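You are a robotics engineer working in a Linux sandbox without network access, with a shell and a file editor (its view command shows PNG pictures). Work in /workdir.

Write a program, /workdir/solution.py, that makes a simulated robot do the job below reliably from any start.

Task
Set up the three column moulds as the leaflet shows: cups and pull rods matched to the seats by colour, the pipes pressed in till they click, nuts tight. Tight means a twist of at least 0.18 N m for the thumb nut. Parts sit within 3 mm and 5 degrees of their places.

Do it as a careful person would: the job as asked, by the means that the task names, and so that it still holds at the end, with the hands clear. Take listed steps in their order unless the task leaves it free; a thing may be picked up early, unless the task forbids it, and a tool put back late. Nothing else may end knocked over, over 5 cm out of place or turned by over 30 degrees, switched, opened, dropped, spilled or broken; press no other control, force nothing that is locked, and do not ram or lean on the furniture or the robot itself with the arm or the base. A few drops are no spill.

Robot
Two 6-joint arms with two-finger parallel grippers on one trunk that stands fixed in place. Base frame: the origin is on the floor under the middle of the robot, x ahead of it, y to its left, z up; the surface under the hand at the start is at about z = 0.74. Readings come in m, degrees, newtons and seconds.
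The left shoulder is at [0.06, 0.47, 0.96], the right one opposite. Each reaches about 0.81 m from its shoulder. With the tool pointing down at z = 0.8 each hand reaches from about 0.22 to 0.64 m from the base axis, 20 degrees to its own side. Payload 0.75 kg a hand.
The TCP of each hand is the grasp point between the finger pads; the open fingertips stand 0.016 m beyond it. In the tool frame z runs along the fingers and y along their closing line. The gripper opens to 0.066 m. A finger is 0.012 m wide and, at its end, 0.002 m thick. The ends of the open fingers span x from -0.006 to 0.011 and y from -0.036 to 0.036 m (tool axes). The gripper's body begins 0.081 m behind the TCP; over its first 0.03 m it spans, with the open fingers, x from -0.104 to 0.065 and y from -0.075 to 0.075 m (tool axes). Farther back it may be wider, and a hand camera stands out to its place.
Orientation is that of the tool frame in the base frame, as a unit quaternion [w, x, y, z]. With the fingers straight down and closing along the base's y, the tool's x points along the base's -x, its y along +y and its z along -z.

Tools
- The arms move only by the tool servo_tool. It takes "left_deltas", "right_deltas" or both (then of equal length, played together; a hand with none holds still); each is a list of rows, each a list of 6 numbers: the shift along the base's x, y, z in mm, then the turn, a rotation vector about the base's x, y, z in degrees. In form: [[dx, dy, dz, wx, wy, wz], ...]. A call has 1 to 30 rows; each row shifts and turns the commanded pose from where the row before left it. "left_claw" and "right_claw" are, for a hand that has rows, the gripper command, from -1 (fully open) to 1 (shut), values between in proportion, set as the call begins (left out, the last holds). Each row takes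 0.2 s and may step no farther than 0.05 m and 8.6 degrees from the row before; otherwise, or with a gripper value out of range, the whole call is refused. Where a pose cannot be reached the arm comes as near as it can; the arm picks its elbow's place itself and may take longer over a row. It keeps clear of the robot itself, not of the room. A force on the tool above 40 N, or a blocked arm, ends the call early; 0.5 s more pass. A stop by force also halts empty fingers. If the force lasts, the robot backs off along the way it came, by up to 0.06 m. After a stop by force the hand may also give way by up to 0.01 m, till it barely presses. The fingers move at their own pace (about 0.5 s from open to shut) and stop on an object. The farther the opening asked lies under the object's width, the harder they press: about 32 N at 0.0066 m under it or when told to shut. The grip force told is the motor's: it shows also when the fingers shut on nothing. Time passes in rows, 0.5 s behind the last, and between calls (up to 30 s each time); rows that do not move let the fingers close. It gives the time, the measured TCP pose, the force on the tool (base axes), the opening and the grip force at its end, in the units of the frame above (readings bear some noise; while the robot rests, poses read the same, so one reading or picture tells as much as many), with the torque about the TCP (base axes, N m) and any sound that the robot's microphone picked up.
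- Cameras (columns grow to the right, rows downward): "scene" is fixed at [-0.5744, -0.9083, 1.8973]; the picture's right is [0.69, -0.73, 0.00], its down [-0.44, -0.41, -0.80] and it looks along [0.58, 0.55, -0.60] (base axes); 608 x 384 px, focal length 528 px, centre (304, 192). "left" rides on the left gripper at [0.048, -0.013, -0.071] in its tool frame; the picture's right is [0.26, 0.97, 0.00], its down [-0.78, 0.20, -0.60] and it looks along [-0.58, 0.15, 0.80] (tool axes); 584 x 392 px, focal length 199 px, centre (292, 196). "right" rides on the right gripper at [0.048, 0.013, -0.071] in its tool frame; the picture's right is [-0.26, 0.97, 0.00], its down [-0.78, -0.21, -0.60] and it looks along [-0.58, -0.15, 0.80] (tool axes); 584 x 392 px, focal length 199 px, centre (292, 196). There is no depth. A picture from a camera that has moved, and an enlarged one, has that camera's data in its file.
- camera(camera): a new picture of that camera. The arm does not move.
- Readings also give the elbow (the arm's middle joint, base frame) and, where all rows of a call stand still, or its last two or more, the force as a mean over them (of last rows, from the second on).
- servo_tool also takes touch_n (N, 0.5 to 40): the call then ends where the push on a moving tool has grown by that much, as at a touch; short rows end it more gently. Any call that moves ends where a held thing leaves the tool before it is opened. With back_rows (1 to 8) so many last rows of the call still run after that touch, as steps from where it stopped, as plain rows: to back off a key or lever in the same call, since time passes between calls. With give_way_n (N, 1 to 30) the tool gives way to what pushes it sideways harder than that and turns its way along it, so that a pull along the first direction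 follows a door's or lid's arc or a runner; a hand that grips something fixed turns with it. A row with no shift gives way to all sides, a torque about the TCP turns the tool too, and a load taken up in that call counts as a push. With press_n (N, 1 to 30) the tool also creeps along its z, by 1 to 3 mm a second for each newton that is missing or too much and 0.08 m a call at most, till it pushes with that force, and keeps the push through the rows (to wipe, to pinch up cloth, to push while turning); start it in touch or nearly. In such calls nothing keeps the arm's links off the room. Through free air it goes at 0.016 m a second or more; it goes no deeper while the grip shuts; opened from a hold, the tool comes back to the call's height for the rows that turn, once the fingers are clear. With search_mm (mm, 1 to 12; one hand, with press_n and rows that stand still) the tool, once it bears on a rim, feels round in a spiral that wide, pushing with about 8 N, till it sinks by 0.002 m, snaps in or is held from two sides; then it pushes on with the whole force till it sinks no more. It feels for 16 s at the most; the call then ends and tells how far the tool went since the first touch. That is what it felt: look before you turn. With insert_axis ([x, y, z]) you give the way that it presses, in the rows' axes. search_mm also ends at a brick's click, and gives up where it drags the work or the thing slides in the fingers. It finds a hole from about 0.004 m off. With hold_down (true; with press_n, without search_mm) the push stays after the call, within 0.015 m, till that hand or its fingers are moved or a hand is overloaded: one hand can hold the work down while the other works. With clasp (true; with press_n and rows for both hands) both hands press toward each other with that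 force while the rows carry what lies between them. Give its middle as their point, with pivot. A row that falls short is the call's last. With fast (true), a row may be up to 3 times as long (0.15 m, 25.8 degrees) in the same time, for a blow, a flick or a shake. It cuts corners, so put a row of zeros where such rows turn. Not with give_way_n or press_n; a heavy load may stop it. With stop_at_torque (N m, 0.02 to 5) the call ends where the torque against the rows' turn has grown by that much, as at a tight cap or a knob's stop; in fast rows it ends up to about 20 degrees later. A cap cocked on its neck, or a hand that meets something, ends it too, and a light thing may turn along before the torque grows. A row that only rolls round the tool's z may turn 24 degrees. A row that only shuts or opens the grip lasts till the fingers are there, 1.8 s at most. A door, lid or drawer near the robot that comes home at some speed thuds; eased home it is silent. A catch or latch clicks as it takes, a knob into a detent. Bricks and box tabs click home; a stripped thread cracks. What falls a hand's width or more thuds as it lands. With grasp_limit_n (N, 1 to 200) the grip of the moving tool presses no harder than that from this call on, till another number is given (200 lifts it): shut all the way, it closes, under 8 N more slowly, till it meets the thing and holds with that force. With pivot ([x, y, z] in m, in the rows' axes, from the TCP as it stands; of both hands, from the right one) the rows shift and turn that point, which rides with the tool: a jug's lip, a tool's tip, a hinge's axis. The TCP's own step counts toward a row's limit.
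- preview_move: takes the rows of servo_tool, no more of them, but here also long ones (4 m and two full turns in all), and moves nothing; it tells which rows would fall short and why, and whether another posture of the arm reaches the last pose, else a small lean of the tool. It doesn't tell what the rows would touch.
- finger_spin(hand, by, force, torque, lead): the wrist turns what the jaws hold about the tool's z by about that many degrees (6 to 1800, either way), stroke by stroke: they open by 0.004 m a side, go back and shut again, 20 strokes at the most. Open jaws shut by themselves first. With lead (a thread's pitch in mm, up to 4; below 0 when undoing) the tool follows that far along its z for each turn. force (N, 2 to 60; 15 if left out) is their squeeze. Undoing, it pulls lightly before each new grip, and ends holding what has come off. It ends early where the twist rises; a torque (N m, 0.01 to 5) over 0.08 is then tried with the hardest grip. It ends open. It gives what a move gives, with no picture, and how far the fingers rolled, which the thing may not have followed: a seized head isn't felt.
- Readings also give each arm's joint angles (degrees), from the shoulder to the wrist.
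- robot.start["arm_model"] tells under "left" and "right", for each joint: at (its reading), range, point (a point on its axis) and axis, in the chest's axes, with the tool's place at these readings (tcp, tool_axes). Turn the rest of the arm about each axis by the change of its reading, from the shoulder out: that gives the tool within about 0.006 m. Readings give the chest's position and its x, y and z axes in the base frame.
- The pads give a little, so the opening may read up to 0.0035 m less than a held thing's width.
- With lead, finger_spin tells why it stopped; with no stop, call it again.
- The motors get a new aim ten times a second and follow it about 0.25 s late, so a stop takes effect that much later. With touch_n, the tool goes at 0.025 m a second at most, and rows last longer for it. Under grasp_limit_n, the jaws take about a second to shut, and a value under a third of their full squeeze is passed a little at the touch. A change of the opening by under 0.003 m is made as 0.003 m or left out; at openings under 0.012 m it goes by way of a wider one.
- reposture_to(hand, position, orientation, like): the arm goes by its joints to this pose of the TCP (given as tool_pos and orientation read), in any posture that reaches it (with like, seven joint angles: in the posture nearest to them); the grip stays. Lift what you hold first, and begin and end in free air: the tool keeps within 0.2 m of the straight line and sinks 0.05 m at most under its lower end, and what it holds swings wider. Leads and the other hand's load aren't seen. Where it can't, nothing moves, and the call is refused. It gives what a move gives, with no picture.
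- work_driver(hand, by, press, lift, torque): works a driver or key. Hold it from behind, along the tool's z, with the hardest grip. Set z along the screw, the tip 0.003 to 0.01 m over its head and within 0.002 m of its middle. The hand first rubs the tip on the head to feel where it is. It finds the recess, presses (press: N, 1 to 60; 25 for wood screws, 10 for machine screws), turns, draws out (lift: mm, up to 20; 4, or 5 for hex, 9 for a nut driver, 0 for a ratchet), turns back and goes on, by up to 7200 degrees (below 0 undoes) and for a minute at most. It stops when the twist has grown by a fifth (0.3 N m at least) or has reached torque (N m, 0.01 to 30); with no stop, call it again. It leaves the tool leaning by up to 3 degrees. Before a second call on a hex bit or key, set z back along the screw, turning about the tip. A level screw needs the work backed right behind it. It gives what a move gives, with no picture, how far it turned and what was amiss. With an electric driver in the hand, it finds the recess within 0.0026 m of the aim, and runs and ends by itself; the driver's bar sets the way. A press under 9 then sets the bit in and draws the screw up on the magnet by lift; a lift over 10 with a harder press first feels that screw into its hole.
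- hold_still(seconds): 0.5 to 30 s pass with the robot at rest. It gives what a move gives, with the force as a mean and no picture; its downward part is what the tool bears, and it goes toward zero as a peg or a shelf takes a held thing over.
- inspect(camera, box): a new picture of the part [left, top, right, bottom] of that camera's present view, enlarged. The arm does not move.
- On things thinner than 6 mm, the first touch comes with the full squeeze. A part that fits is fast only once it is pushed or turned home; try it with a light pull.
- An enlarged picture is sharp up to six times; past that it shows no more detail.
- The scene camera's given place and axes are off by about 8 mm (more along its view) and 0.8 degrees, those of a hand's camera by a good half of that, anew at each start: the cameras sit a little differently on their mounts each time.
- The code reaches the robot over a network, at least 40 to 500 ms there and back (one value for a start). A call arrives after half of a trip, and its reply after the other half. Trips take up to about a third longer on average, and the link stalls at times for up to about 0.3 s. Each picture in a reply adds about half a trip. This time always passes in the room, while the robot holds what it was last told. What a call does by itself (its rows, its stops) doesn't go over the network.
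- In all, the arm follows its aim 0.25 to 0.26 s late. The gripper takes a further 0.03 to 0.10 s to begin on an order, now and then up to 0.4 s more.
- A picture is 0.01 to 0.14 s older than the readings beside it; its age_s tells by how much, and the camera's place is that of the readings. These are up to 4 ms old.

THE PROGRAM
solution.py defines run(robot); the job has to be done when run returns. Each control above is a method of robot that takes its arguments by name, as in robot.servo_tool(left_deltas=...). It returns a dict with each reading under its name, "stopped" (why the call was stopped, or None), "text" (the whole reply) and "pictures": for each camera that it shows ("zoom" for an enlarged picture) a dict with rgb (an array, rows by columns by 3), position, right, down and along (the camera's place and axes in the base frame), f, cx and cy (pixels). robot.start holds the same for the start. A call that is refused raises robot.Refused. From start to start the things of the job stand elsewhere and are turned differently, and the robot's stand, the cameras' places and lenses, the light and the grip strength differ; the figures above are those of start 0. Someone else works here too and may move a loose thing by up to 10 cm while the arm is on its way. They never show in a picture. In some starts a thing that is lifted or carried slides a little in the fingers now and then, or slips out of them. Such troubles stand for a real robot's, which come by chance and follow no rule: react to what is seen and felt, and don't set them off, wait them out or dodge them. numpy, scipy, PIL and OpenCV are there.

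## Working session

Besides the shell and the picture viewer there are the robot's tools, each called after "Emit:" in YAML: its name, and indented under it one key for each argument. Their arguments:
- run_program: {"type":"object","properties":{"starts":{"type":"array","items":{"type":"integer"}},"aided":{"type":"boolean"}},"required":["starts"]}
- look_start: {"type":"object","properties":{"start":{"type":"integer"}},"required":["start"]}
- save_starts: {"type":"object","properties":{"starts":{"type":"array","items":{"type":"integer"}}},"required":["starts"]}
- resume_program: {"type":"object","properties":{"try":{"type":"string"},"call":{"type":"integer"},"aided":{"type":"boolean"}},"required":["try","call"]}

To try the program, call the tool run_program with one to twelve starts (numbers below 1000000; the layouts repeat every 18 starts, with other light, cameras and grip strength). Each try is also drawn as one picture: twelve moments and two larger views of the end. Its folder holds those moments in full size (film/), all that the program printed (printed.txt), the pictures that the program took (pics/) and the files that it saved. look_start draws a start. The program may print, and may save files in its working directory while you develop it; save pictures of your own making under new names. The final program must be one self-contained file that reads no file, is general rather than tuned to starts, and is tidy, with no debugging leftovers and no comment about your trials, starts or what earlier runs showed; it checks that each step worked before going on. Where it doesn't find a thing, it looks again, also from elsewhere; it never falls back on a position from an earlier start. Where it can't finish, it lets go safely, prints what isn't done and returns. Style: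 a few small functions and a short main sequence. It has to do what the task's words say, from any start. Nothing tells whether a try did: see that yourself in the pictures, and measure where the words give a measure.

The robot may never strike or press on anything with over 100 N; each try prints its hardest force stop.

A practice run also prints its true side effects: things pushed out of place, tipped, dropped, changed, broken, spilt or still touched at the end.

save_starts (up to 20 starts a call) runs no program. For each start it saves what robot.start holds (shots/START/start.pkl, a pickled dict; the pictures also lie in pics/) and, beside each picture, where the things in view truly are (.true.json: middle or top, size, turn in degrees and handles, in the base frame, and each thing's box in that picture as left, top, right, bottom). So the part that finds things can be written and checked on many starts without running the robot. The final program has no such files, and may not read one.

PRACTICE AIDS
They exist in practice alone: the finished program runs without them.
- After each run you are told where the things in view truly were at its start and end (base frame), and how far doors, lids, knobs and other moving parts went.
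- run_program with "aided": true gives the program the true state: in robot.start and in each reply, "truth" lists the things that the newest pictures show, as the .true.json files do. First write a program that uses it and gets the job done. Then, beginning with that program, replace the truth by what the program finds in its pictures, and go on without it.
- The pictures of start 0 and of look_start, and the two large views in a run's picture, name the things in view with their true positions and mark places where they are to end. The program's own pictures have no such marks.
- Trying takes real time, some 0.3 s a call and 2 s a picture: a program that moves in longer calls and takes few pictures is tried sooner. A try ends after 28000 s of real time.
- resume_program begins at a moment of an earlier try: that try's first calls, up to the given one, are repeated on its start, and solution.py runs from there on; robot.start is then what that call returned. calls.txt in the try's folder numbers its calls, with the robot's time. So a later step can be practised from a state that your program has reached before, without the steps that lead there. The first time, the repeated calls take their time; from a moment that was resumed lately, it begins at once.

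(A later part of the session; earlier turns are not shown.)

```bash
cd /workdir; cat $(ls -d runs/*start0 | tail -1)/printed.txt
```

```text
/workdir/runs/004_start0 ['.link', 'solution.py', 'printed.txt', 'pics'] 2 True
[0, 0, 0, 0, 0, 0] 1 err [-0.3  0.3  0. ] [-0.   0.1 -0. ] F [-1.1, -0.3, 0.2] None 0.84 0.8
[0, 0, 0, 0, 0, 0] 5 err [-0.3  0.3  0. ] [ 0.1  0.1 -0. ] F [-0.1, -0.1, 0.7] None 1.49 2.4
[80, -80, -60, 0, 0, 0] 6 err [-1.3 -0.3  1.7] [ 0.5  0.3 -0.2] F [3.6, 3.1, 2.6] None 2.26 4.2
[0, 0, 0, 0, 0, 0] 1 err [-1.2 -0.2  1.6] [ 0.5  0.2 -0.2] F [3.4, 3.9, 1.0] None 0.80 5.0
[0, 0, 0, 0, 0, 0] 10 err [-1.4 -0.3  1.4] [ 0.5  0.3 -0.2] F [3.1, 3.4, 1.4] None 4.62 7.6
[1, 0, 0, 0, 0, 0] 1 err [-2.4 -0.3  1.3] [ 0.5  0.3 -0.2] F [-4.4, -3.3, -0.9] None 1.02 8.4
[1, 0, 0, 0, 0, 0] 1 err [-3.3 -0.3  1.4] [ 0.5  0.3 -0.1] F [-4.3, -3.2, -1.9] None 0.82 9.2
[1, 0, 0, 0, 0, 0] 1 err [-3.9 -0.2  2.3] [ 0.5  0.2 -0.1] F [-7.2, -5.3, -1.7] None 0.92 10.0
[1, 0, 0, 0, 0, 0] 1 err [-4.  -0.2  2.5] [ 0.5  0.2 -0.1] F [-6.8, -5.6, -2.1] None 0.86 10.8
[1, 0, 0, 0, 0, 0] 1 err [-4.3  0.   2.5] [ 0.5  0.2 -0.1] F [-7.1, -6.2, -1.8] None 2.78 11.6
[1, 0, 0, 0, 0, 0] 1 err [-4.   0.5  2.2] [ 0.5  0.2 -0. ] F [-6.5, -5.9, -1.3] None 0.82 12.4
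[-1, 0, 0, 0, 0, 0] 1 err [-2.9  0.5  2.3] [ 0.5  0.2 -0. ] F [-4.3, -3.8, 0.0] None 0.79 13.2
[-1, 0, 0, 0, 0, 0] 1 err [-1.7  0.6  2.2] [ 0.6  0.2 -0.1] F [-0.3, -0.1, 1.7] None 0.80 14.0
[-1, 0, 0, 0, 0, 0] 1 err [-0.7  0.5  2.2] [ 0.5  0.2 -0.1] F [-0.5, 1.0, 1.9] None 0.84 14.8
[-1, 0, 0, 0, 0, 0] 1 err [0.2 0.5 2.1] [ 0.5  0.2 -0.1] F [3.0, 2.8, 1.7] None 0.81 15.6
[-1, 0, 0, 0, 0, 0] 1 err [ 0.4 -0.2 -0.4] [ 0.3  0.5 -0. ] F [4.6, 4.5, 2.2] None 1.07 16.4
[-1, 0, 0, 0, 0, 0] 1 err [ 0.6 -1.2 -1.5] [ 0.2  0.5 -0. ] F [5.8, 5.0, 1.1] None 2.38 17.2
[-1, 0, 0, 0, 0, 0] 1 err [ 1.2 -1.2 -2.3] [ 0.2  0.6 -0. ] F [5.7, 4.9, 1.0] None 0.73 18.0
[-1, 0, 0, 0, 0, 0] 1 err [ 1.3 -2.2 -4.2] [-0.   0.8 -0. ] F [7.5, 5.8, 0.3] None 0.79 18.8
[-1, 0, 0, 0, 0, 0] 1 err [ 1.  -1.7 -5. ] [-0.1  0.9 -0. ] F [7.5, 6.4, -0.6] None 0.90 19.6
[-1, 0, 0, 0, 0, 0] 1 err [ 0.4 -1.4 -5.4] [-0.1  0.9 -0. ] F [7.8, 6.4, -0.2] None 0.75 20.4
[0, 1, 0, 0, 0, 0] 1 err [-0.2 -2.  -5.2] [-0.1  0.9 -0. ] F [6.3, 5.2, -1.0] None 0.89 21.2
[0, 1, 0, 0, 0, 0] 1 err [-0.2 -3.  -5.1] [-0.1  0.9 -0. ] F [2.4, 1.2, -1.7] None 0.84 22.0
[0, 1, 0, 0, 0, 0] 1 err [-0.9 -3.  -5. ] [-0.1  0.9 -0. ] F [2.3, 1.1, -1.7] None 2.01 22.8
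[0, 1, 0, 0, 0, 0] 1 err [-1.8 -3.9 -4.7] [-0.1  0.9 -0. ] F [-3.1, -1.8, -3.3] None 0.80 23.6
[0, 1, 0, 0, 0, 0] 1 err [-2.2 -4.1 -4. ] [-0.1  0.9 -0. ] F [-3.4, -2.7, -3.0] None 0.94 24.4
[0, 1, 0, 0, 0, 0] 1 err [-1.3 -3.2 -1.5] [ 0.1  0.6 -0. ] F [-3.1, -4.1, -2.8] None 0.80 25.2
[0, 1, 0, 0, 0, 0] 1 err [-0.8 -3.1  0.4] [ 0.3  0.5 -0. ] F [-4.6, -5.4, -0.8] None 0.78 26.0
[0, 1, 0, 0, 0, 0] 1 err [-0.8 -3.9  0.6] [ 0.3  0.3 -0. ] F [-4.8, -4.9, -1.6] None 0.81 26.8
[0, -1, 0, 0, 0, 0] 1 err [-0.8 -2.8  0.6] [ 0.3  0.3 -0. ] F [-2.1, -1.8, -0.6] None 0.89 27.6
[0, -1, 0, 0, 0, 0] 1 err [-0.8 -1.7  0.7] [ 0.3  0.3 -0. ] F [-2.0, -1.7, 0.0] None 1.74 28.4
[0, -1, 0, 0, 0, 0] 1 err [-0.7 -0.6  0.7] [ 0.3  0.3 -0. ] F [2.7, 1.0, 0.8] None 0.85 29.2
[0, -1, 0, 0, 0, 0] 1 err [-0.7  0.4  0.2] [ 0.3  0.3 -0. ] F [5.0, 3.7, 0.6] None 0.93 30.0
[0, -1, 0, 0, 0, 0] 1 err [-1.5  0.6 -1.2] [ 0.2  0.5 -0. ] F [4.6, 4.9, 0.5] None 0.79 30.8
[0, -1, 0, 0, 0, 0] 1 err [-1.7  1.4 -1.6] [ 0.2  0.5 -0. ] F [6.6, 5.0, 0.7] None 0.88 31.6
[0, -1, 0, 0, 0, 0] 1 err [-2.6  1.7 -4. ] [-0.   0.7 -0. ] F [5.8, 6.4, 0.2] None 0.90 32.4
[0, -1, 0, 0, 0, 0] 1 err [-2.3  1.5 -4.8] [-0.   0.8 -0. ] F [6.5, 7.6, -0.1] None 1.04 33.2
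[0, 0, 2, 0, 0, 0] 1 err [-2.7  1.  -6.8] [-0.1  0.9 -0. ] F [3.6, 4.0, -2.2] None 1.62 34.0
[0, 0, 2, 0, 0, 0] 1 err [-3.8  0.  -8.6] [-0.3  1.1 -0. ] F [1.0, -0.1, -3.5] None 1.03 34.8
[0, 0, 2, 0, 0, 0] 1 err [-4.2 -0.2 -8.6] [-0.3  1.1 -0. ] F [2.1, 2.5, -3.2] None 0.99 35.6
[0, 0, 2, 0, 0, 0] 1 err [ -4.6  -0.6 -10.1] [-0.5  1.3 -0. ] F [0.1, 1.1, -4.0] None 0.98 36.4
[0, 0, 2, 0, 0, 0] 1 err [-3.7 -0.1 -9. ] [-0.3  1.1 -0. ] F [-2.2, 0.1, -3.9] None 1.09 37.2
[0, 0, 2, 0, 0, 0] 1 err [-3.6 -0.3 -9.7] [-0.5  1.3 -0. ] F [0.0, 0.5, -3.6] None 0.96 38.0
[0, 0, 2, 0, 0, 0] 1 err [ -3.9  -0.4 -10.6] [-0.5  1.3 -0. ] F [1.1, 0.7, -4.1] None 1.16 38.8
[0, 0, 2, 0, 0, 0] 1 err [ -3.8  -0.5 -10.7] [-0.5  1.3 -0. ] F [0.7, 1.2, -3.7] None 1.93 39.6
[0, 0, -2, 0, 0, 0] 1 err [-3.7 -0.5 -8.4] [-0.5  1.3 -0. ] F [1.8, 2.6, -2.6] None 0.78 40.4
[0, 0, -2, 0, 0, 0] 1 err [-2.9  0.5 -6.3] [-0.2  1.  -0. ] F [2.8, 4.0, -0.6] None 0.76 41.2
[0, 0, -2, 0, 0, 0] 1 err [-2.5  0.8 -4.2] [-0.1  0.9 -0. ] F [2.5, 4.2, -0.7] None 0.78 42.0
[0, 0, -2, 0, 0, 0] 1 err [-1.4  1.6 -2.8] [ 0.2  0.6 -0. ] F [6.4, 5.3, 0.9] None 0.96 42.8
[0, 0, -2, 0, 0, 0] 1 err [-1.   1.7 -1.6] [ 0.3  0.5 -0. ] F [5.3, 4.8, 0.0] None 1.07 43.6
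[0, 0, -2, 0, 0, 0] 1 err [-1.2  1.7 -0.2] [ 0.3  0.5 -0.1] F [3.6, 4.3, 2.2] None 0.93 44.4
[0, 0, -2, 0, 0, 0] 1 err [-1.   1.8  0.7] [ 0.5  0.5 -0.1] F [3.9, 3.1, 0.6] None 1.56 45.2
[0, 0, -2, 0, 0, 0] 1 err [-1.9  0.9 -0.4] [ 0.3  0.5 -0.1] F [3.8, 4.0, 0.9] None 0.96 46.0
[0, 0, 40, 0, 0, 0] 4 err [ -2.7   0.  -10.2] [-0.5  1.3 -0.1] F [0.2, 0.0, -3.6] None 1.77 47.4
[0, 0, -40, 0, 0, 0] 4 err [-1.5  1.2  4. ] [ 0.7  0.  -0. ] F [1.3, 2.0, 2.1] None 1.63 48.8
[0, 0, 40, 0, 0, 0] 20 err [-2.3  0.  -9.1] [-0.3  1.1 -0.1] F [-0.5, 1.0, -2.9] None 4.54 53.4
[0, 0, -40, 0, 0, 0] 20 err [-1.4  1.   4.5] [ 0.7  0.  -0.1] F [1.3, 1.1, 1.8] None 5.46 58.0
1.6065809726715088
```

```bash
mkdir -p /workdir/dev; cd /workdir
cat > dev/kin0.py <<'E'
import numpy as np, pickle
from scipy.spatial.transform import Rotation as Ro
def rx(a): c,s=np.cos(a),np.sin(a); return np.array([[1,0,0],[0,c,-s],[0,s,c]])
def ry(a): c,s=np.cos(a),np.sin(a); return np.array([[c,0,s],[0,1,0],[-s,0,c]])
def rz(a): c,s=np.cos(a),np.sin(a); return np.array([[c,-s,0],[s,c,0],[0,0,1]])
def quat(q): return Ro.from_quat([q[1],q[2],q[3],q[0]]).as_matrix()
D=np.pi/180
L1,L2,L3=.30594,.3,.1997
SH={'left':np.array([.06,.47,.96]),'right':np.array([.06,-.47,.96])}
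def ori(yaw,lean): return rz(yaw*D)@ry(np.pi-lean*D)
def fk(side,q):
    A=rz(q[0])@ry(q[1]); B=A@ry(q[2]); R=B@rz(q[3])@ry(q[4])@rz(q[5])
    return SH[side]+L1*A[:,2]+L2*B[:,2]+L3*R[:,2],R
def ik(side,p,R):
    w=p-L3*R[:,2]-SH[side]; d=np.linalg.norm(w)
    q0=np.arctan2(w[1],w[0])
    q2=np.arccos(np.clip((d*d-L1*L1-L2*L2)/(2*L1*L2),-1,1))
    q1=np.arctan2(np.hypot(w[0],w[1]),w[2])-np.arctan2(L2*np.sin(q2),L1+L2*np.cos(q2))
    M=(rz(q0)@ry(q1+q2)).T@R
    return np.array([q0,q1,q2,np.arctan2(M[1,2],M[0,2]),np.arccos(M[2,2]),np.arctan2(M[2,1],-M[2,0])])
class Arm:
    def __init__(s,robot,side,log):
        s.r,s.side,s.log=robot,side,log
        s.last=robot.start
        s.p=np.array(s.last[side+'_tool_pos']);s.R=quat(s.last[side+'_orientation'])
    def go(s,p,R,step=.04,**k):
        p=np.array(p,float)
        w=Ro.from_matrix(R@s.R.T).as_rotvec(degrees=True);d=p-s.p
        n=int(max(np.linalg.norm(d)/step,np.linalg.norm(w)/8)+1)
        row=[float(v) for v in np.r_[d*1000,w]/n]
        q0=ik(s.side,s.p,s.R)
        r=s.r.servo_tool(**{s.side+'_deltas':[row]*n},**k)
        s.p,s.R,s.last=p,R,r
        s.log.append(dict(kind='move',side=s.side,cp=p,cR=R,q0=q0,r=r,k=k))
        if r['stopped']: print('stopped',r['stopped'])
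        return r
    def pic(s,tag='',at=None,zoom=1,cam=None):
        cam=cam or s.side
        if at is None: r=s.r.camera(camera=cam); P=r['pictures'][cam]
        else:
            P=s.P;d=np.array(at)-P['position']
            u=P['cx']+P['f']*(d@P['right'])/(d@P['along']);v=P['cy']+P['f']*(d@P['down'])/(d@P['along'])
            w,h=292/zoom,196/zoom
            u=np.clip(u,w,584-w);v=np.clip(v,h,392-h)
            r=s.r.inspect(camera=cam,box=[int(u-w),int(v-h),int(u+w),int(v+h)]);P=r['pictures']['zoom']
        if at is None: s.P=P
        s.log.append(dict(kind='pic',side=s.side,P=P,r=s.last,tag=tag,zoom=zoom,cp=s.p,cR=s.R,keys=list(r.keys())))
        return P
E
cat > solution.py <<'E'
import sys; sys.path.insert(0,'/workdir/dev')
from kin0 import *
def run(robot):
    log=[]
    T={}
    for t in robot.start['truth']: T.setdefault(t['name'],[]).append(np.array(t['centre']))
    B=T['column mould base'][0]*[1,1,0]+[0,0,.76]
    R=Arm(robot,'right',log);L=Arm(robot,'left',log)
    L.go([.3,.4,1.05],ori(0,0))
    def view(A,target,yaw,lean,dist,back=0):
        O=ori(yaw,lean);p=target-dist*O[:,2]-back*O[:,0]
        w=np.linalg.norm(p-L3*O[:,2]-SH[A.side])
        if w>.598: print('far',yaw,lean,dist,w);return False
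        A.go(p,O);A.pic();return True
    for yaw,lean,dist in [(0,20,.2),(45,20,.2),(45,40,.17),(45,55,.22),(90,25,.2),(20,30,.15),(70,30,.16),(45,15,.15),(-20,25,.2),(120,10,.2),(45,30,.26),(45,25,.13)]:
        view(R,B+[0,-.03,0],yaw,lean,dist)
    R.pic('ring',B+[0,-.07,0],4);R.pic('ring',B+[0,0,0],4);R.pic('post',B+[0,.135,.09],6)
    R.go(R.p+[0,0,.08],R.R)
    R.go([.33,-.2,.98],ori(20,10))
    R.go([.33,-.2,.90],ori(10,10));R.pic()
    R.pic('post',B+[0,-.135,.09],5)
    R.go([.27,-.16,.83],ori(10,10));R.pic()
    R.pic('nut',T['thumb nut'][-1],5);R.pic('cup',T['yellow base cup'][0],3)
    R.go([.3,-.2,1.0],ori(0,0))
    R.go([.36,-.30,1.0],ori(0,10));R.pic()
    R.pic('rod',T['blue pull rod'][0]+[0,0,.07],4);R.pic('rod',T['blue pull rod'][0]-[0,0,.085],5);R.pic('brace',T['wooden brace'][0]+[.07,0,0],3)
    R.go([.3,-.35,1.08],ori(0,0))
    for yaw,lean,dist in [(0,25,.22),(-45,25,.2),(-45,45,.17),(-45,55,.24),(-90,30,.22),(-20,35,.17),(-70,35,.17),(-45,30,.26)]:
        view(L,B+[0,.03,0],yaw,lean,dist)
    L.go([.33,.15,1.0],ori(0,10))
    L.go([.36,.16,.89],ori(0,10));L.pic()
    C=sorted(T['pouring collar'],key=lambda c:c[0]);P=sorted(T['mould pipe'],key=lambda c:c[0])
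    L.pic('collar',C[1],3);L.pic('collar',C[2],4);L.pic('pipe',P[2]+[0,0,.05],4)
    L.go([.36,.16,1.0],ori(0,10))
    for c in (1,0,-.5,-1):
        L.go(L.p,L.R,left_claw=c);L.go(L.p,L.R);L.pic('claw')
    pickle.dump(log,open('log.pkl','wb'))
    print('x'*10+'\n'*40)
E
```

```text
(no output)
```

Emit:
run_program:
  starts: [13]
  aided: true

```text
start 13: the program ran to its end; ended at 93 s after 79 calls; force stops 0; side effects: none; picture: runs/005_start13/film.png
truly, at the start (base frame, m): column mould base middle [0.457, -0.046, 0.803], turned -88.0 degrees; pink base cup middle [0.319, -0.026, 0.756], turned 90.0 degrees; pink pull rod middle [0.539, -0.388, 0.833], turned 86.0 degrees; pouring collar middle [0.335, 0.181, 0.761], turned 92.0 degrees; yellow base cup middle [0.329, -0.091, 0.756], turned -88.0 degrees; yellow pull rod middle [0.32, -0.373, 0.833], turned 86.0 degrees; pouring collar middle [0.435, 0.197, 0.761], turned 166.0 degrees; blue base cup middle [0.319, 0.054, 0.756], turned 90.0 degrees; blue pull rod middle [0.429, -0.381, 0.833], turned 86.0 degrees; pouring collar middle [0.519, 0.189, 0.761], turned 92.0 degrees; wooden brace middle [0.435, -0.303, 0.749], turned 176.0 degrees; mould pipe middle [0.332, 0.263, 0.804], turned 92.0 degrees; mould pipe middle [0.424, 0.267, 0.804], turned 92.0 degrees; mould pipe middle [0.516, 0.27, 0.804], turned 92.0 degrees; thumb nut middle [0.29, -0.151, 0.753], turned 176.0 degrees; thumb nut middle [0.343, -0.178, 0.753], turned 90.0 degrees
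truly, at the end (base frame, m): column mould base middle [0.457, -0.046, 0.803], turned -88.0 degrees; pink base cup middle [0.319, -0.026, 0.756], turned 90.0 degrees; pink pull rod middle [0.539, -0.388, 0.833], turned 86.0 degrees; pouring collar middle [0.335, 0.181, 0.761], turned 92.0 degrees; yellow base cup middle [0.329, -0.091, 0.756], turned -88.0 degrees; yellow pull rod middle [0.32, -0.373, 0.833], turned 86.0 degrees; pouring collar middle [0.435, 0.197, 0.761], turned 166.0 degrees; blue base cup middle [0.319, 0.054, 0.756], turned 90.0 degrees; blue pull rod middle [0.429, -0.381, 0.833], turned 86.0 degrees; pouring collar middle [0.519, 0.189, 0.761], turned 92.0 degrees; wooden brace middle [0.435, -0.303, 0.749], turned 176.0 degrees; mould pipe middle [0.332, 0.263, 0.804], turned 92.0 degrees; mould pipe middle [0.424, 0.267, 0.804], turned 92.0 degrees; mould pipe middle [0.516, 0.27, 0.804], turned 92.0 degrees; thumb nut middle [0.29, -0.151, 0.753], turned 176.0 degrees; thumb nut middle [0.343, -0.178, 0.753], turned 90.0 degrees
xxxxxxxxxx
```

```bash
cd /workdir; cat > tmp/show.py <<'E'
import pickle,sys,cv2,numpy as np
def grid(ims,n,path,scale=1):
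    ims=[np.ascontiguousarray(i) for i in ims]
    while len(ims)%n: ims.append(np.zeros_like(ims[0]))
    m=np.vstack([np.hstack(ims[i:i+n]) for i in range(0,len(ims),n)])
    if scale!=1: m=cv2.resize(m,None,fx=scale,fy=scale,interpolation=cv2.INTER_AREA if scale<1 else cv2.INTER_CUBIC)
    cv2.imwrite(path,m[:,:,::-1])
E
python3 -c "
import sys;sys.path.insert(0,'tmp')
from show import *
log=pickle.load(open('runs/005_start13/log.pkl','rb'))
P=[l for l in log if l['kind']=='pic']
def lab(i):
    im=P[i]['P']['rgb'].copy();cv2.putText(im,str(i),(5,25),0,.8,(255,0,0),2);return im
grid([lab(i) for i,l in enumerate(P) if l['zoom']>1],3,'tmp/a.png')
grid([lab(i) for i in (0,2,3,7,9,15,17,20,26,32,36,38)],3,'tmp/b.png')
print(len(P),P[0]['keys'])
"
```

```text
40 ['stopped', 'text', 'taken', 'truth', 'pictures']
```

View /workdir/tmp/a.png

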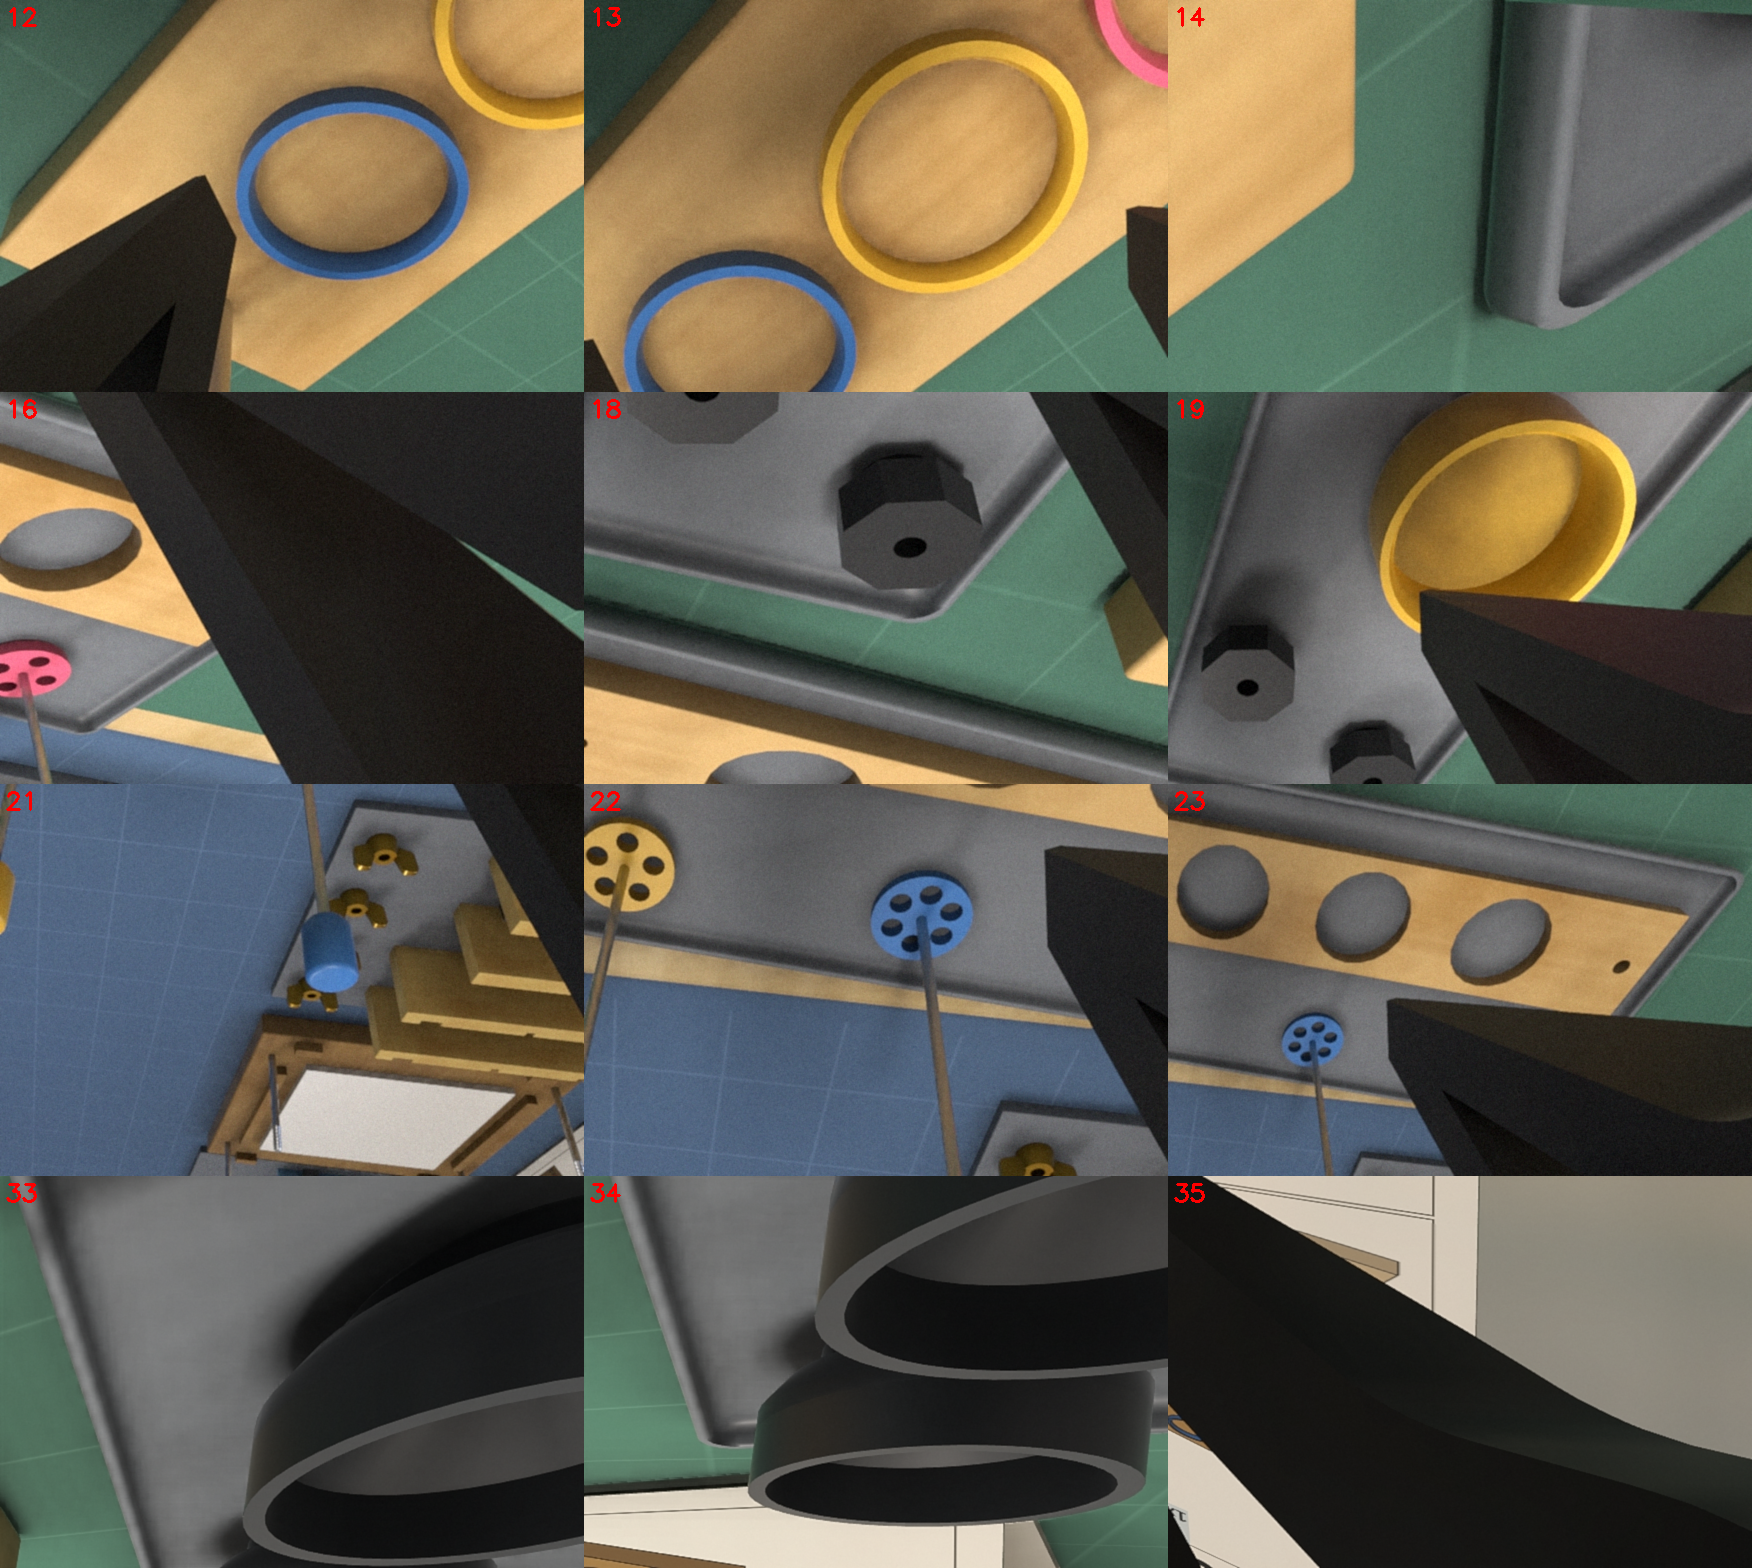

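View /workdir/tmp/b.png

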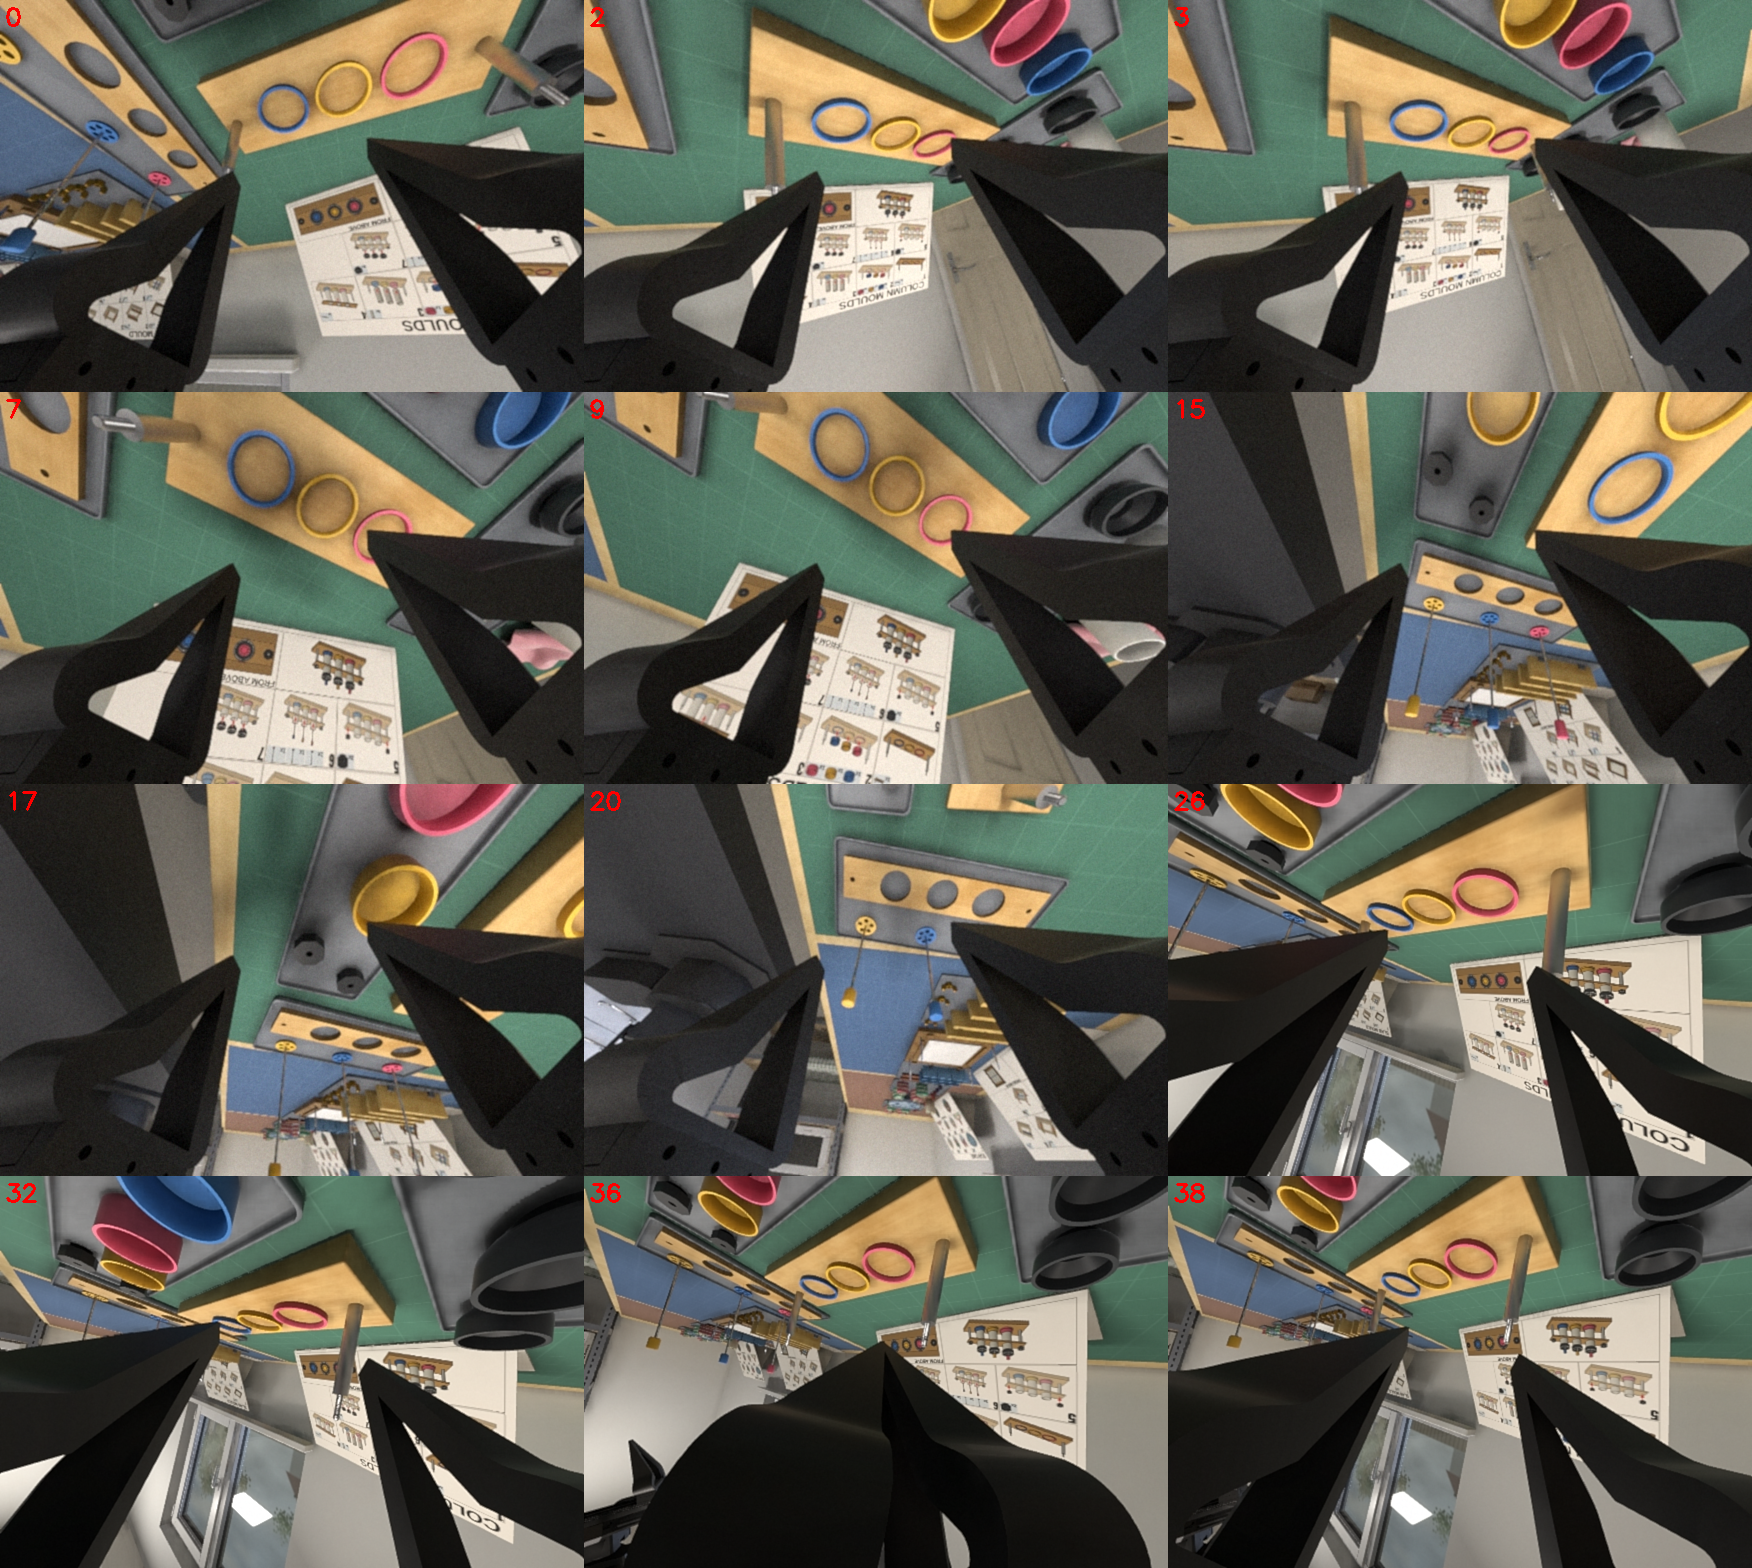

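```bash
cd /workdir; python3 -c "
import sys;sys.path.insert(0,'dev')
from kin0 import *
np.set_printoptions(suppress=True,linewidth=200)
log=pickle.load(open('runs/005_start13/log.pkl','rb'))
for l in log:
    if l['kind']!='move': continue
    s=l['side'];r=l['r'];p=np.array(r[s+'_tool_pos']);R=quat(r[s+'_orientation'])
    c=ik(s,l['cp'],l['cR']);q=ik(s,p,R)
    print(s[0],np.round((p-l['cp'])*1000),np.round(c/D),np.round((c-l['q0'])/D),np.round((q-c)/D,1),r[s+'_joint angles'] if abs(q-c).max()>.05 else '')
ts=set()
for l in log:
    if l['kind']=='move':
        for k,v in l['r'].items():
            if k not in ts and not k.startswith(('left_','right_')): ts.add(k);print(k,str(v)[:150] if k!='text' else '')
"
```

```text
l [ 4. -3.  4.] [-16.  -9. 102.   0.  88. -16.] [ 12. -24.  15.  -0.   7.  12.] [-0.3  0.9 -1.5 -0.   0.7 -0.2] 
r [-0. -3. -8.] [ 57.  36.  68. -18.  66.  62.] [  2.  -7.  28. -18. -33.   8.] [-0.3  0.5  0.5  0.3 -0.2 -0.5] 
r [-3.  0. -4.] [45. 27. 82.  0. 51. -0.] [-12.  -9.  14.  18. -15. -63.] [-0.3  0.6 -0.2  1.6  0.7 -1.4] 
r [-4.  1. -1.] [ 45.  20. 113.   2.   7.  -2.] [ -0.  -7.  32.   2. -44.  -2.] [ -0.2  -0.   -0.3  10.3   1.7 -10.8] [44.4, 8.3, 0.0, 124.4, 12.7, 8.7, -13.6]
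r [36. 42.  2.] [  44.   12.  138.  179.   25. -179.] [  -0.   -8.   24.  177.   18. -177.] [  -0.1    5.4  -19.4 -143.2  -21.1  142.9] [44.3, 6.1, 0.0, 129.4, 34.2, 3.5, -35.0]
r [35. 41.  2.] [ 30.  34.  74.  25.  62. -70.] [ -15.   22.  -64. -154.   37.  109.] [  5.2  17.  -31.8 -12.5  20.3  14.3] [34.8, 39.7, 0.0, 53.3, 12.2, 81.9, -56.1]
r [40. 38.  2.] [ 55.  30.  92. -29.  36.  56.] [ 26.  -4.  18. -54. -26. 126.] [ -4.3  13.5 -26.8  19.6  20.2 -21.4] [50.9, 32.5, 0.0, 76.6, -9.7, 56.1, 34.5]
r [36. 37.  4.] [ 34.  29.  92.  29.  37. -56.] [ -21.   -1.    0.   59.    1. -112.] [  3.5  13.4 -26.7 -16.7  21.2  18.4] [37.4, 31.1, 0.0, 76.9, 12.4, 58.7, -37.9]
r [39. 37.  4.] [45. 38. 73.  0. 55. -0.] [ 11.   9. -20. -29.  17.  56.] [ -0.6  23.  -43.2   1.3  33.1  -1.1] [44.2, 49.6, 0.0, 40.6, 1.4, 87.8, -1.4]
r [39. 38.  1.] [ 62.  45.  56. -25.  77.  87.] [ 17.   7. -17. -26.  22.  88.] [ -5.6  18.9 -37.5  12.7  17.8 -12.8] [56.5, 52.5, 0.0, 29.5, -12.6, 94.9, 74.5]
r [-12.  68.  -9.] [ 38.  54.  34.  10.  91. -82.] [ -24.    9.  -21.   35.   14. -169.] [ 10.7  15.6 -28.3 -14.1   9.9  78.7] [48.4, 58.7, 0.0, 15.5, -4.2, 101.8, -3.4]
r [-5. 71. -7.] [ 45.   9. 101.   0.  40.  -1.] [  7. -44.  67. -10. -51.  81.] [ 10.6  16.9 -24.3 -11.4  22.8  84.7] [55.2, 14.7, 0.0, 88.2, -11.1, 62.5, 84.1]
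r [-13.  66.  -4.] [45. 33. 89.  0. 33. -0.] [  0.  24. -12.  -0.  -7.   0.] [  9.3  14.4 -26.8 -10.7  27.1  83.6] [54.0, 36.0, 0.0, 73.5, -10.4, 60.3, 83.1]
r [-11.  67. -19.] [45. 26. 82.  0. 46. -0.] [ 0. -6. -7. -0. 13.  0.] [  9.2  18.8 -29.3  -9.7  26.6  81.1] [53.9, 33.8, 0.0, 64.3, -9.6, 72.9, 80.7]
r [-6. 69. -6.] [47. 12. 94. -5. 65. 29.] [  3. -15.  12.  -5.  19.  30.] [  7.   19.3 -25.6  -0.   22.1  74.9] [54.4, 19.8, 0.0, 80.0, -5.1, 87.2, 103.9]
r [-11.  68.   4.] [ 48.  18. 102.  -8.  52.  43.] [  1.   7.   8.  -3. -14.  14.] [  6.2  15.6 -24.6   3.5  23.5  71.5] [54.4, 22.7, 0.0, 89.1, -4.3, 75.1, 114.2]
r [-5. 66.  4.] [ 60.  26. 108. -12.  40.  59.] [ 12.   8.   5.  -4. -11.  16.] [  3.   14.7 -26.5   8.4  25.2  64.8] [62.9, 29.6, 0.0, 92.5, -3.4, 65.4, 123.4]
r [ -9.  69. -12.] [48. 13. 89. -0. 79. 48.] [-12. -14. -19.  12.  38. -10.] [  5.1  19.9 -23.9   4.7  19.2  73.3] [53.5, 21.2, 0.0, 76.0, 4.8, 97.8, 121.5]
r [-7. 74. -4.] [33.  4. 99. -6. 68. 34.] [-16.  -8.  10.  -6. -10. -14.] [  9.2  17.  -20.2   1.8  19.1  76.8] [41.8, 10.1, 0.0, 89.8, -3.9, 87.6, 111.1]
r [-6. 73. -6.] [27. -6. 93. -0. 93. 27.] [ -6. -10.  -6.   6.  24.  -8.] [ 12.1  16.6 -14.8   1.4  13.8  80.8] [38.7, -0.5, 0.0, 89.4, 1.4, 106.7, 107.3]
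l [ 0.  5. -3.] [-66.  50.  43.  23.  77. -69.] [-49.  59. -58.  23. -11. -53.] [ 0.1 -0.5  1.5  0.4 -0.4  0.5] 
l [ -0.   0. -12.] [-53.  35.  73.   4.  48. -10.] [ 13. -15.  29. -19. -29.  59.] [ 0.1  1.2  0.1 -0.5 -0.3  0.4] 
l [ 5.  2. -3.] [-55.  29. 104.  72.   7. -79.] [ -2.  -5.  31.  68. -41. -69.] [  0.7   0.7  -2.2 -26.7   1.8  26.4] [54.1, 18.8, 0.0, 113.0, -45.5, 9.0, 52.6]
l [4. 0. 3.] [ -58.   17.  126.  147.   20. -156.] [ -4. -12.  22.  75.  13. -77.] [ 1.3 -0.8 -1.9 -4.3 -5.1  5. ] [57.1, 5.3, 0.0, 135.0, -142.2, 15.2, 150.9]
l [-122.   26.  -44.] [-35.  39.  65. -28.  61.  66.] [  24.   22.  -60. -175.   40.  222.] [ -17.4  -22.7   54.3  197.4  -55.8 -234.4] [52.2, 5.2, 0.0, 130.7, -169.0, 4.8, 168.1]
l [-26. 103.   9.] [-64.  39.  78.  36.  43. -67.] [ -30.   -0.   13.   65.  -18. -133.] [ 12.2 -22.2  41.  125.8 -36.9 -95.3] [52.2, 5.2, 0.0, 130.6, -162.1, 5.6, 162.3]
l [-87.  44.   8.] [-41.  34.  85. -31.  32.  51.] [ 23.  -4.   7. -67. -10. 118.] [ -10.8  -18.    34.   196.2  -27.2 -215.7] [52.2, 5.2, 0.0, 130.6, -166.0, 4.9, 165.4]
l [-28.  45. -79.] [-54.  22.  85.   7.  44. -13.] [-13. -13.  -0.  37.  11. -63.] [   1.8   -5.1   34.1  154.9  -39.  -149. ] [52.2, 5.2, 0.0, 130.6, -161.3, 4.5, 161.3]
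l [  8. -27. -93.] [-54.  19.  81.   8.  74. -56.] [  0.  -2.  -5.   2.  31. -43.] [  1.4  -3.2  38.8 144.2 -69.8 -98.4] [52.2, 5.0, 0.0, 130.5, -152.1, 4.3, 153.4]
l [ -7. -36. -47.] [-49.  28.  90.   9.  55. -54.] [  4.   9.  10.   1. -19.   1.] [  -0.9    0.1   29.8  166.5  -37.8 -119.8] [50.3, 17.1, 0.0, 131.4, -175.9, 17.6, 174.1]
l [-10. -32. -89.] [-49.  21.  78.   8.  74. -51.] [  0.  -7. -13.  -1.  19.   3.] [ -0.8  -5.3  40.1 140.3 -72.2 -96.8] [50.2, 4.9, 0.0, 129.1, -150.1, 2.1, 149.8]
l [-10. -32. -88.] [-49.  21.  78.   8.  74. -51.] [0. 0. 0. 0. 0. 0.] [ -0.7  -5.3  40.  139.8 -72.4 -96.5] [50.2, 4.9, 0.0, 129.0, -143.0, 1.8, 143.0]
l [ -9. -32. -88.] [-49.  21.  78.   8.  74. -51.] [0. 0. 0. 0. 0. 0.] [ -0.7  -5.4  40.  141.4 -72.4 -98. ] [50.2, 4.8, 0.0, 128.9, -143.2, 1.8, 143.0]
l [ -9. -33. -87.] [-49.  21.  78.   8.  74. -51.] [0. 0. 0. 0. 0. 0.] [ -0.8  -5.4  39.8 130.4 -72.5 -87.3] [50.1, 4.8, 0.0, 128.8, -141.4, 1.8, 141.4]
l [ -9. -33. -87.] [-49.  21.  78.   8.  74. -51.] [0. 0. 0. 0. 0. 0.] [ -0.7  -5.4  39.8 134.  -72.5 -90.6] [50.1, 4.8, 0.0, 128.8, -140.9, 1.8, 140.6]
l [ -8. -33. -86.] [-49.  21.  78.   8.  74. -51.] [0. 0. 0. 0. 0. 0.] [ -0.8  -5.4  39.7 128.1 -72.2 -84.7] [50.1, 4.8, 0.0, 128.7, -136.9, 2.0, 136.6]
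l [ -7. -33. -86.] [-49.  21.  78.   8.  74. -51.] [0. 0. 0. 0. 0. 0.] [ -0.7  -5.4  39.7 131.1 -72.3 -87.7] [50.1, 4.8, 0.0, 128.7, -136.8, 2.0, 136.6]
l [ -7. -33. -86.] [-49.  21.  78.   8.  74. -51.] [0. 0. 0. 0. 0. 0.] [ -0.7  -5.5  39.7 129.5 -72.4 -86. ] [50.1, 4.7, 0.0, 128.7, -137.4, 2.0, 137.2]
l [ -7. -33. -85.] [-49.  21.  78.   8.  74. -51.] [0. 0. 0. 0. 0. 0.] [ -0.7  -5.5  39.7 132.1 -72.2 -88.6] [50.1, 4.7, 0.0, 128.7, -137.5, 2.0, 137.2]
stopped None
text 
t 1.6
left joints allow a turn about the tool's z of [190.0, -160.0]
chest position [0.0, 0.0001, 0.96]
chest axes [[1.0, 0.0001, 0.0], [-0.0001, 1.0, 0.0], [0.0, 0.0, 1.0]]
truth [{'name': 'column mould base', 'centre': [0.457, -0.046, 0.803], 'size': [0.31, 0.11, 0.127], 'yaw': -88.0, 'tilt': 0, 'foot_top_z': [0.74, 0.867]}, {
pictures {}
right joints allow a turn about the tool's z of [110.0, -230.0]
right hand out of reach, approached as far as the arm can row 1 (row 1: the arm can't take that pose from this posture; short by 0.023 m and 5.0 degrees)
left hand out of reach, approached as far as the arm can row 3 (row 3: the arm can't take that pose from this posture; short by 0.006 m and 2.0 degrees)
```

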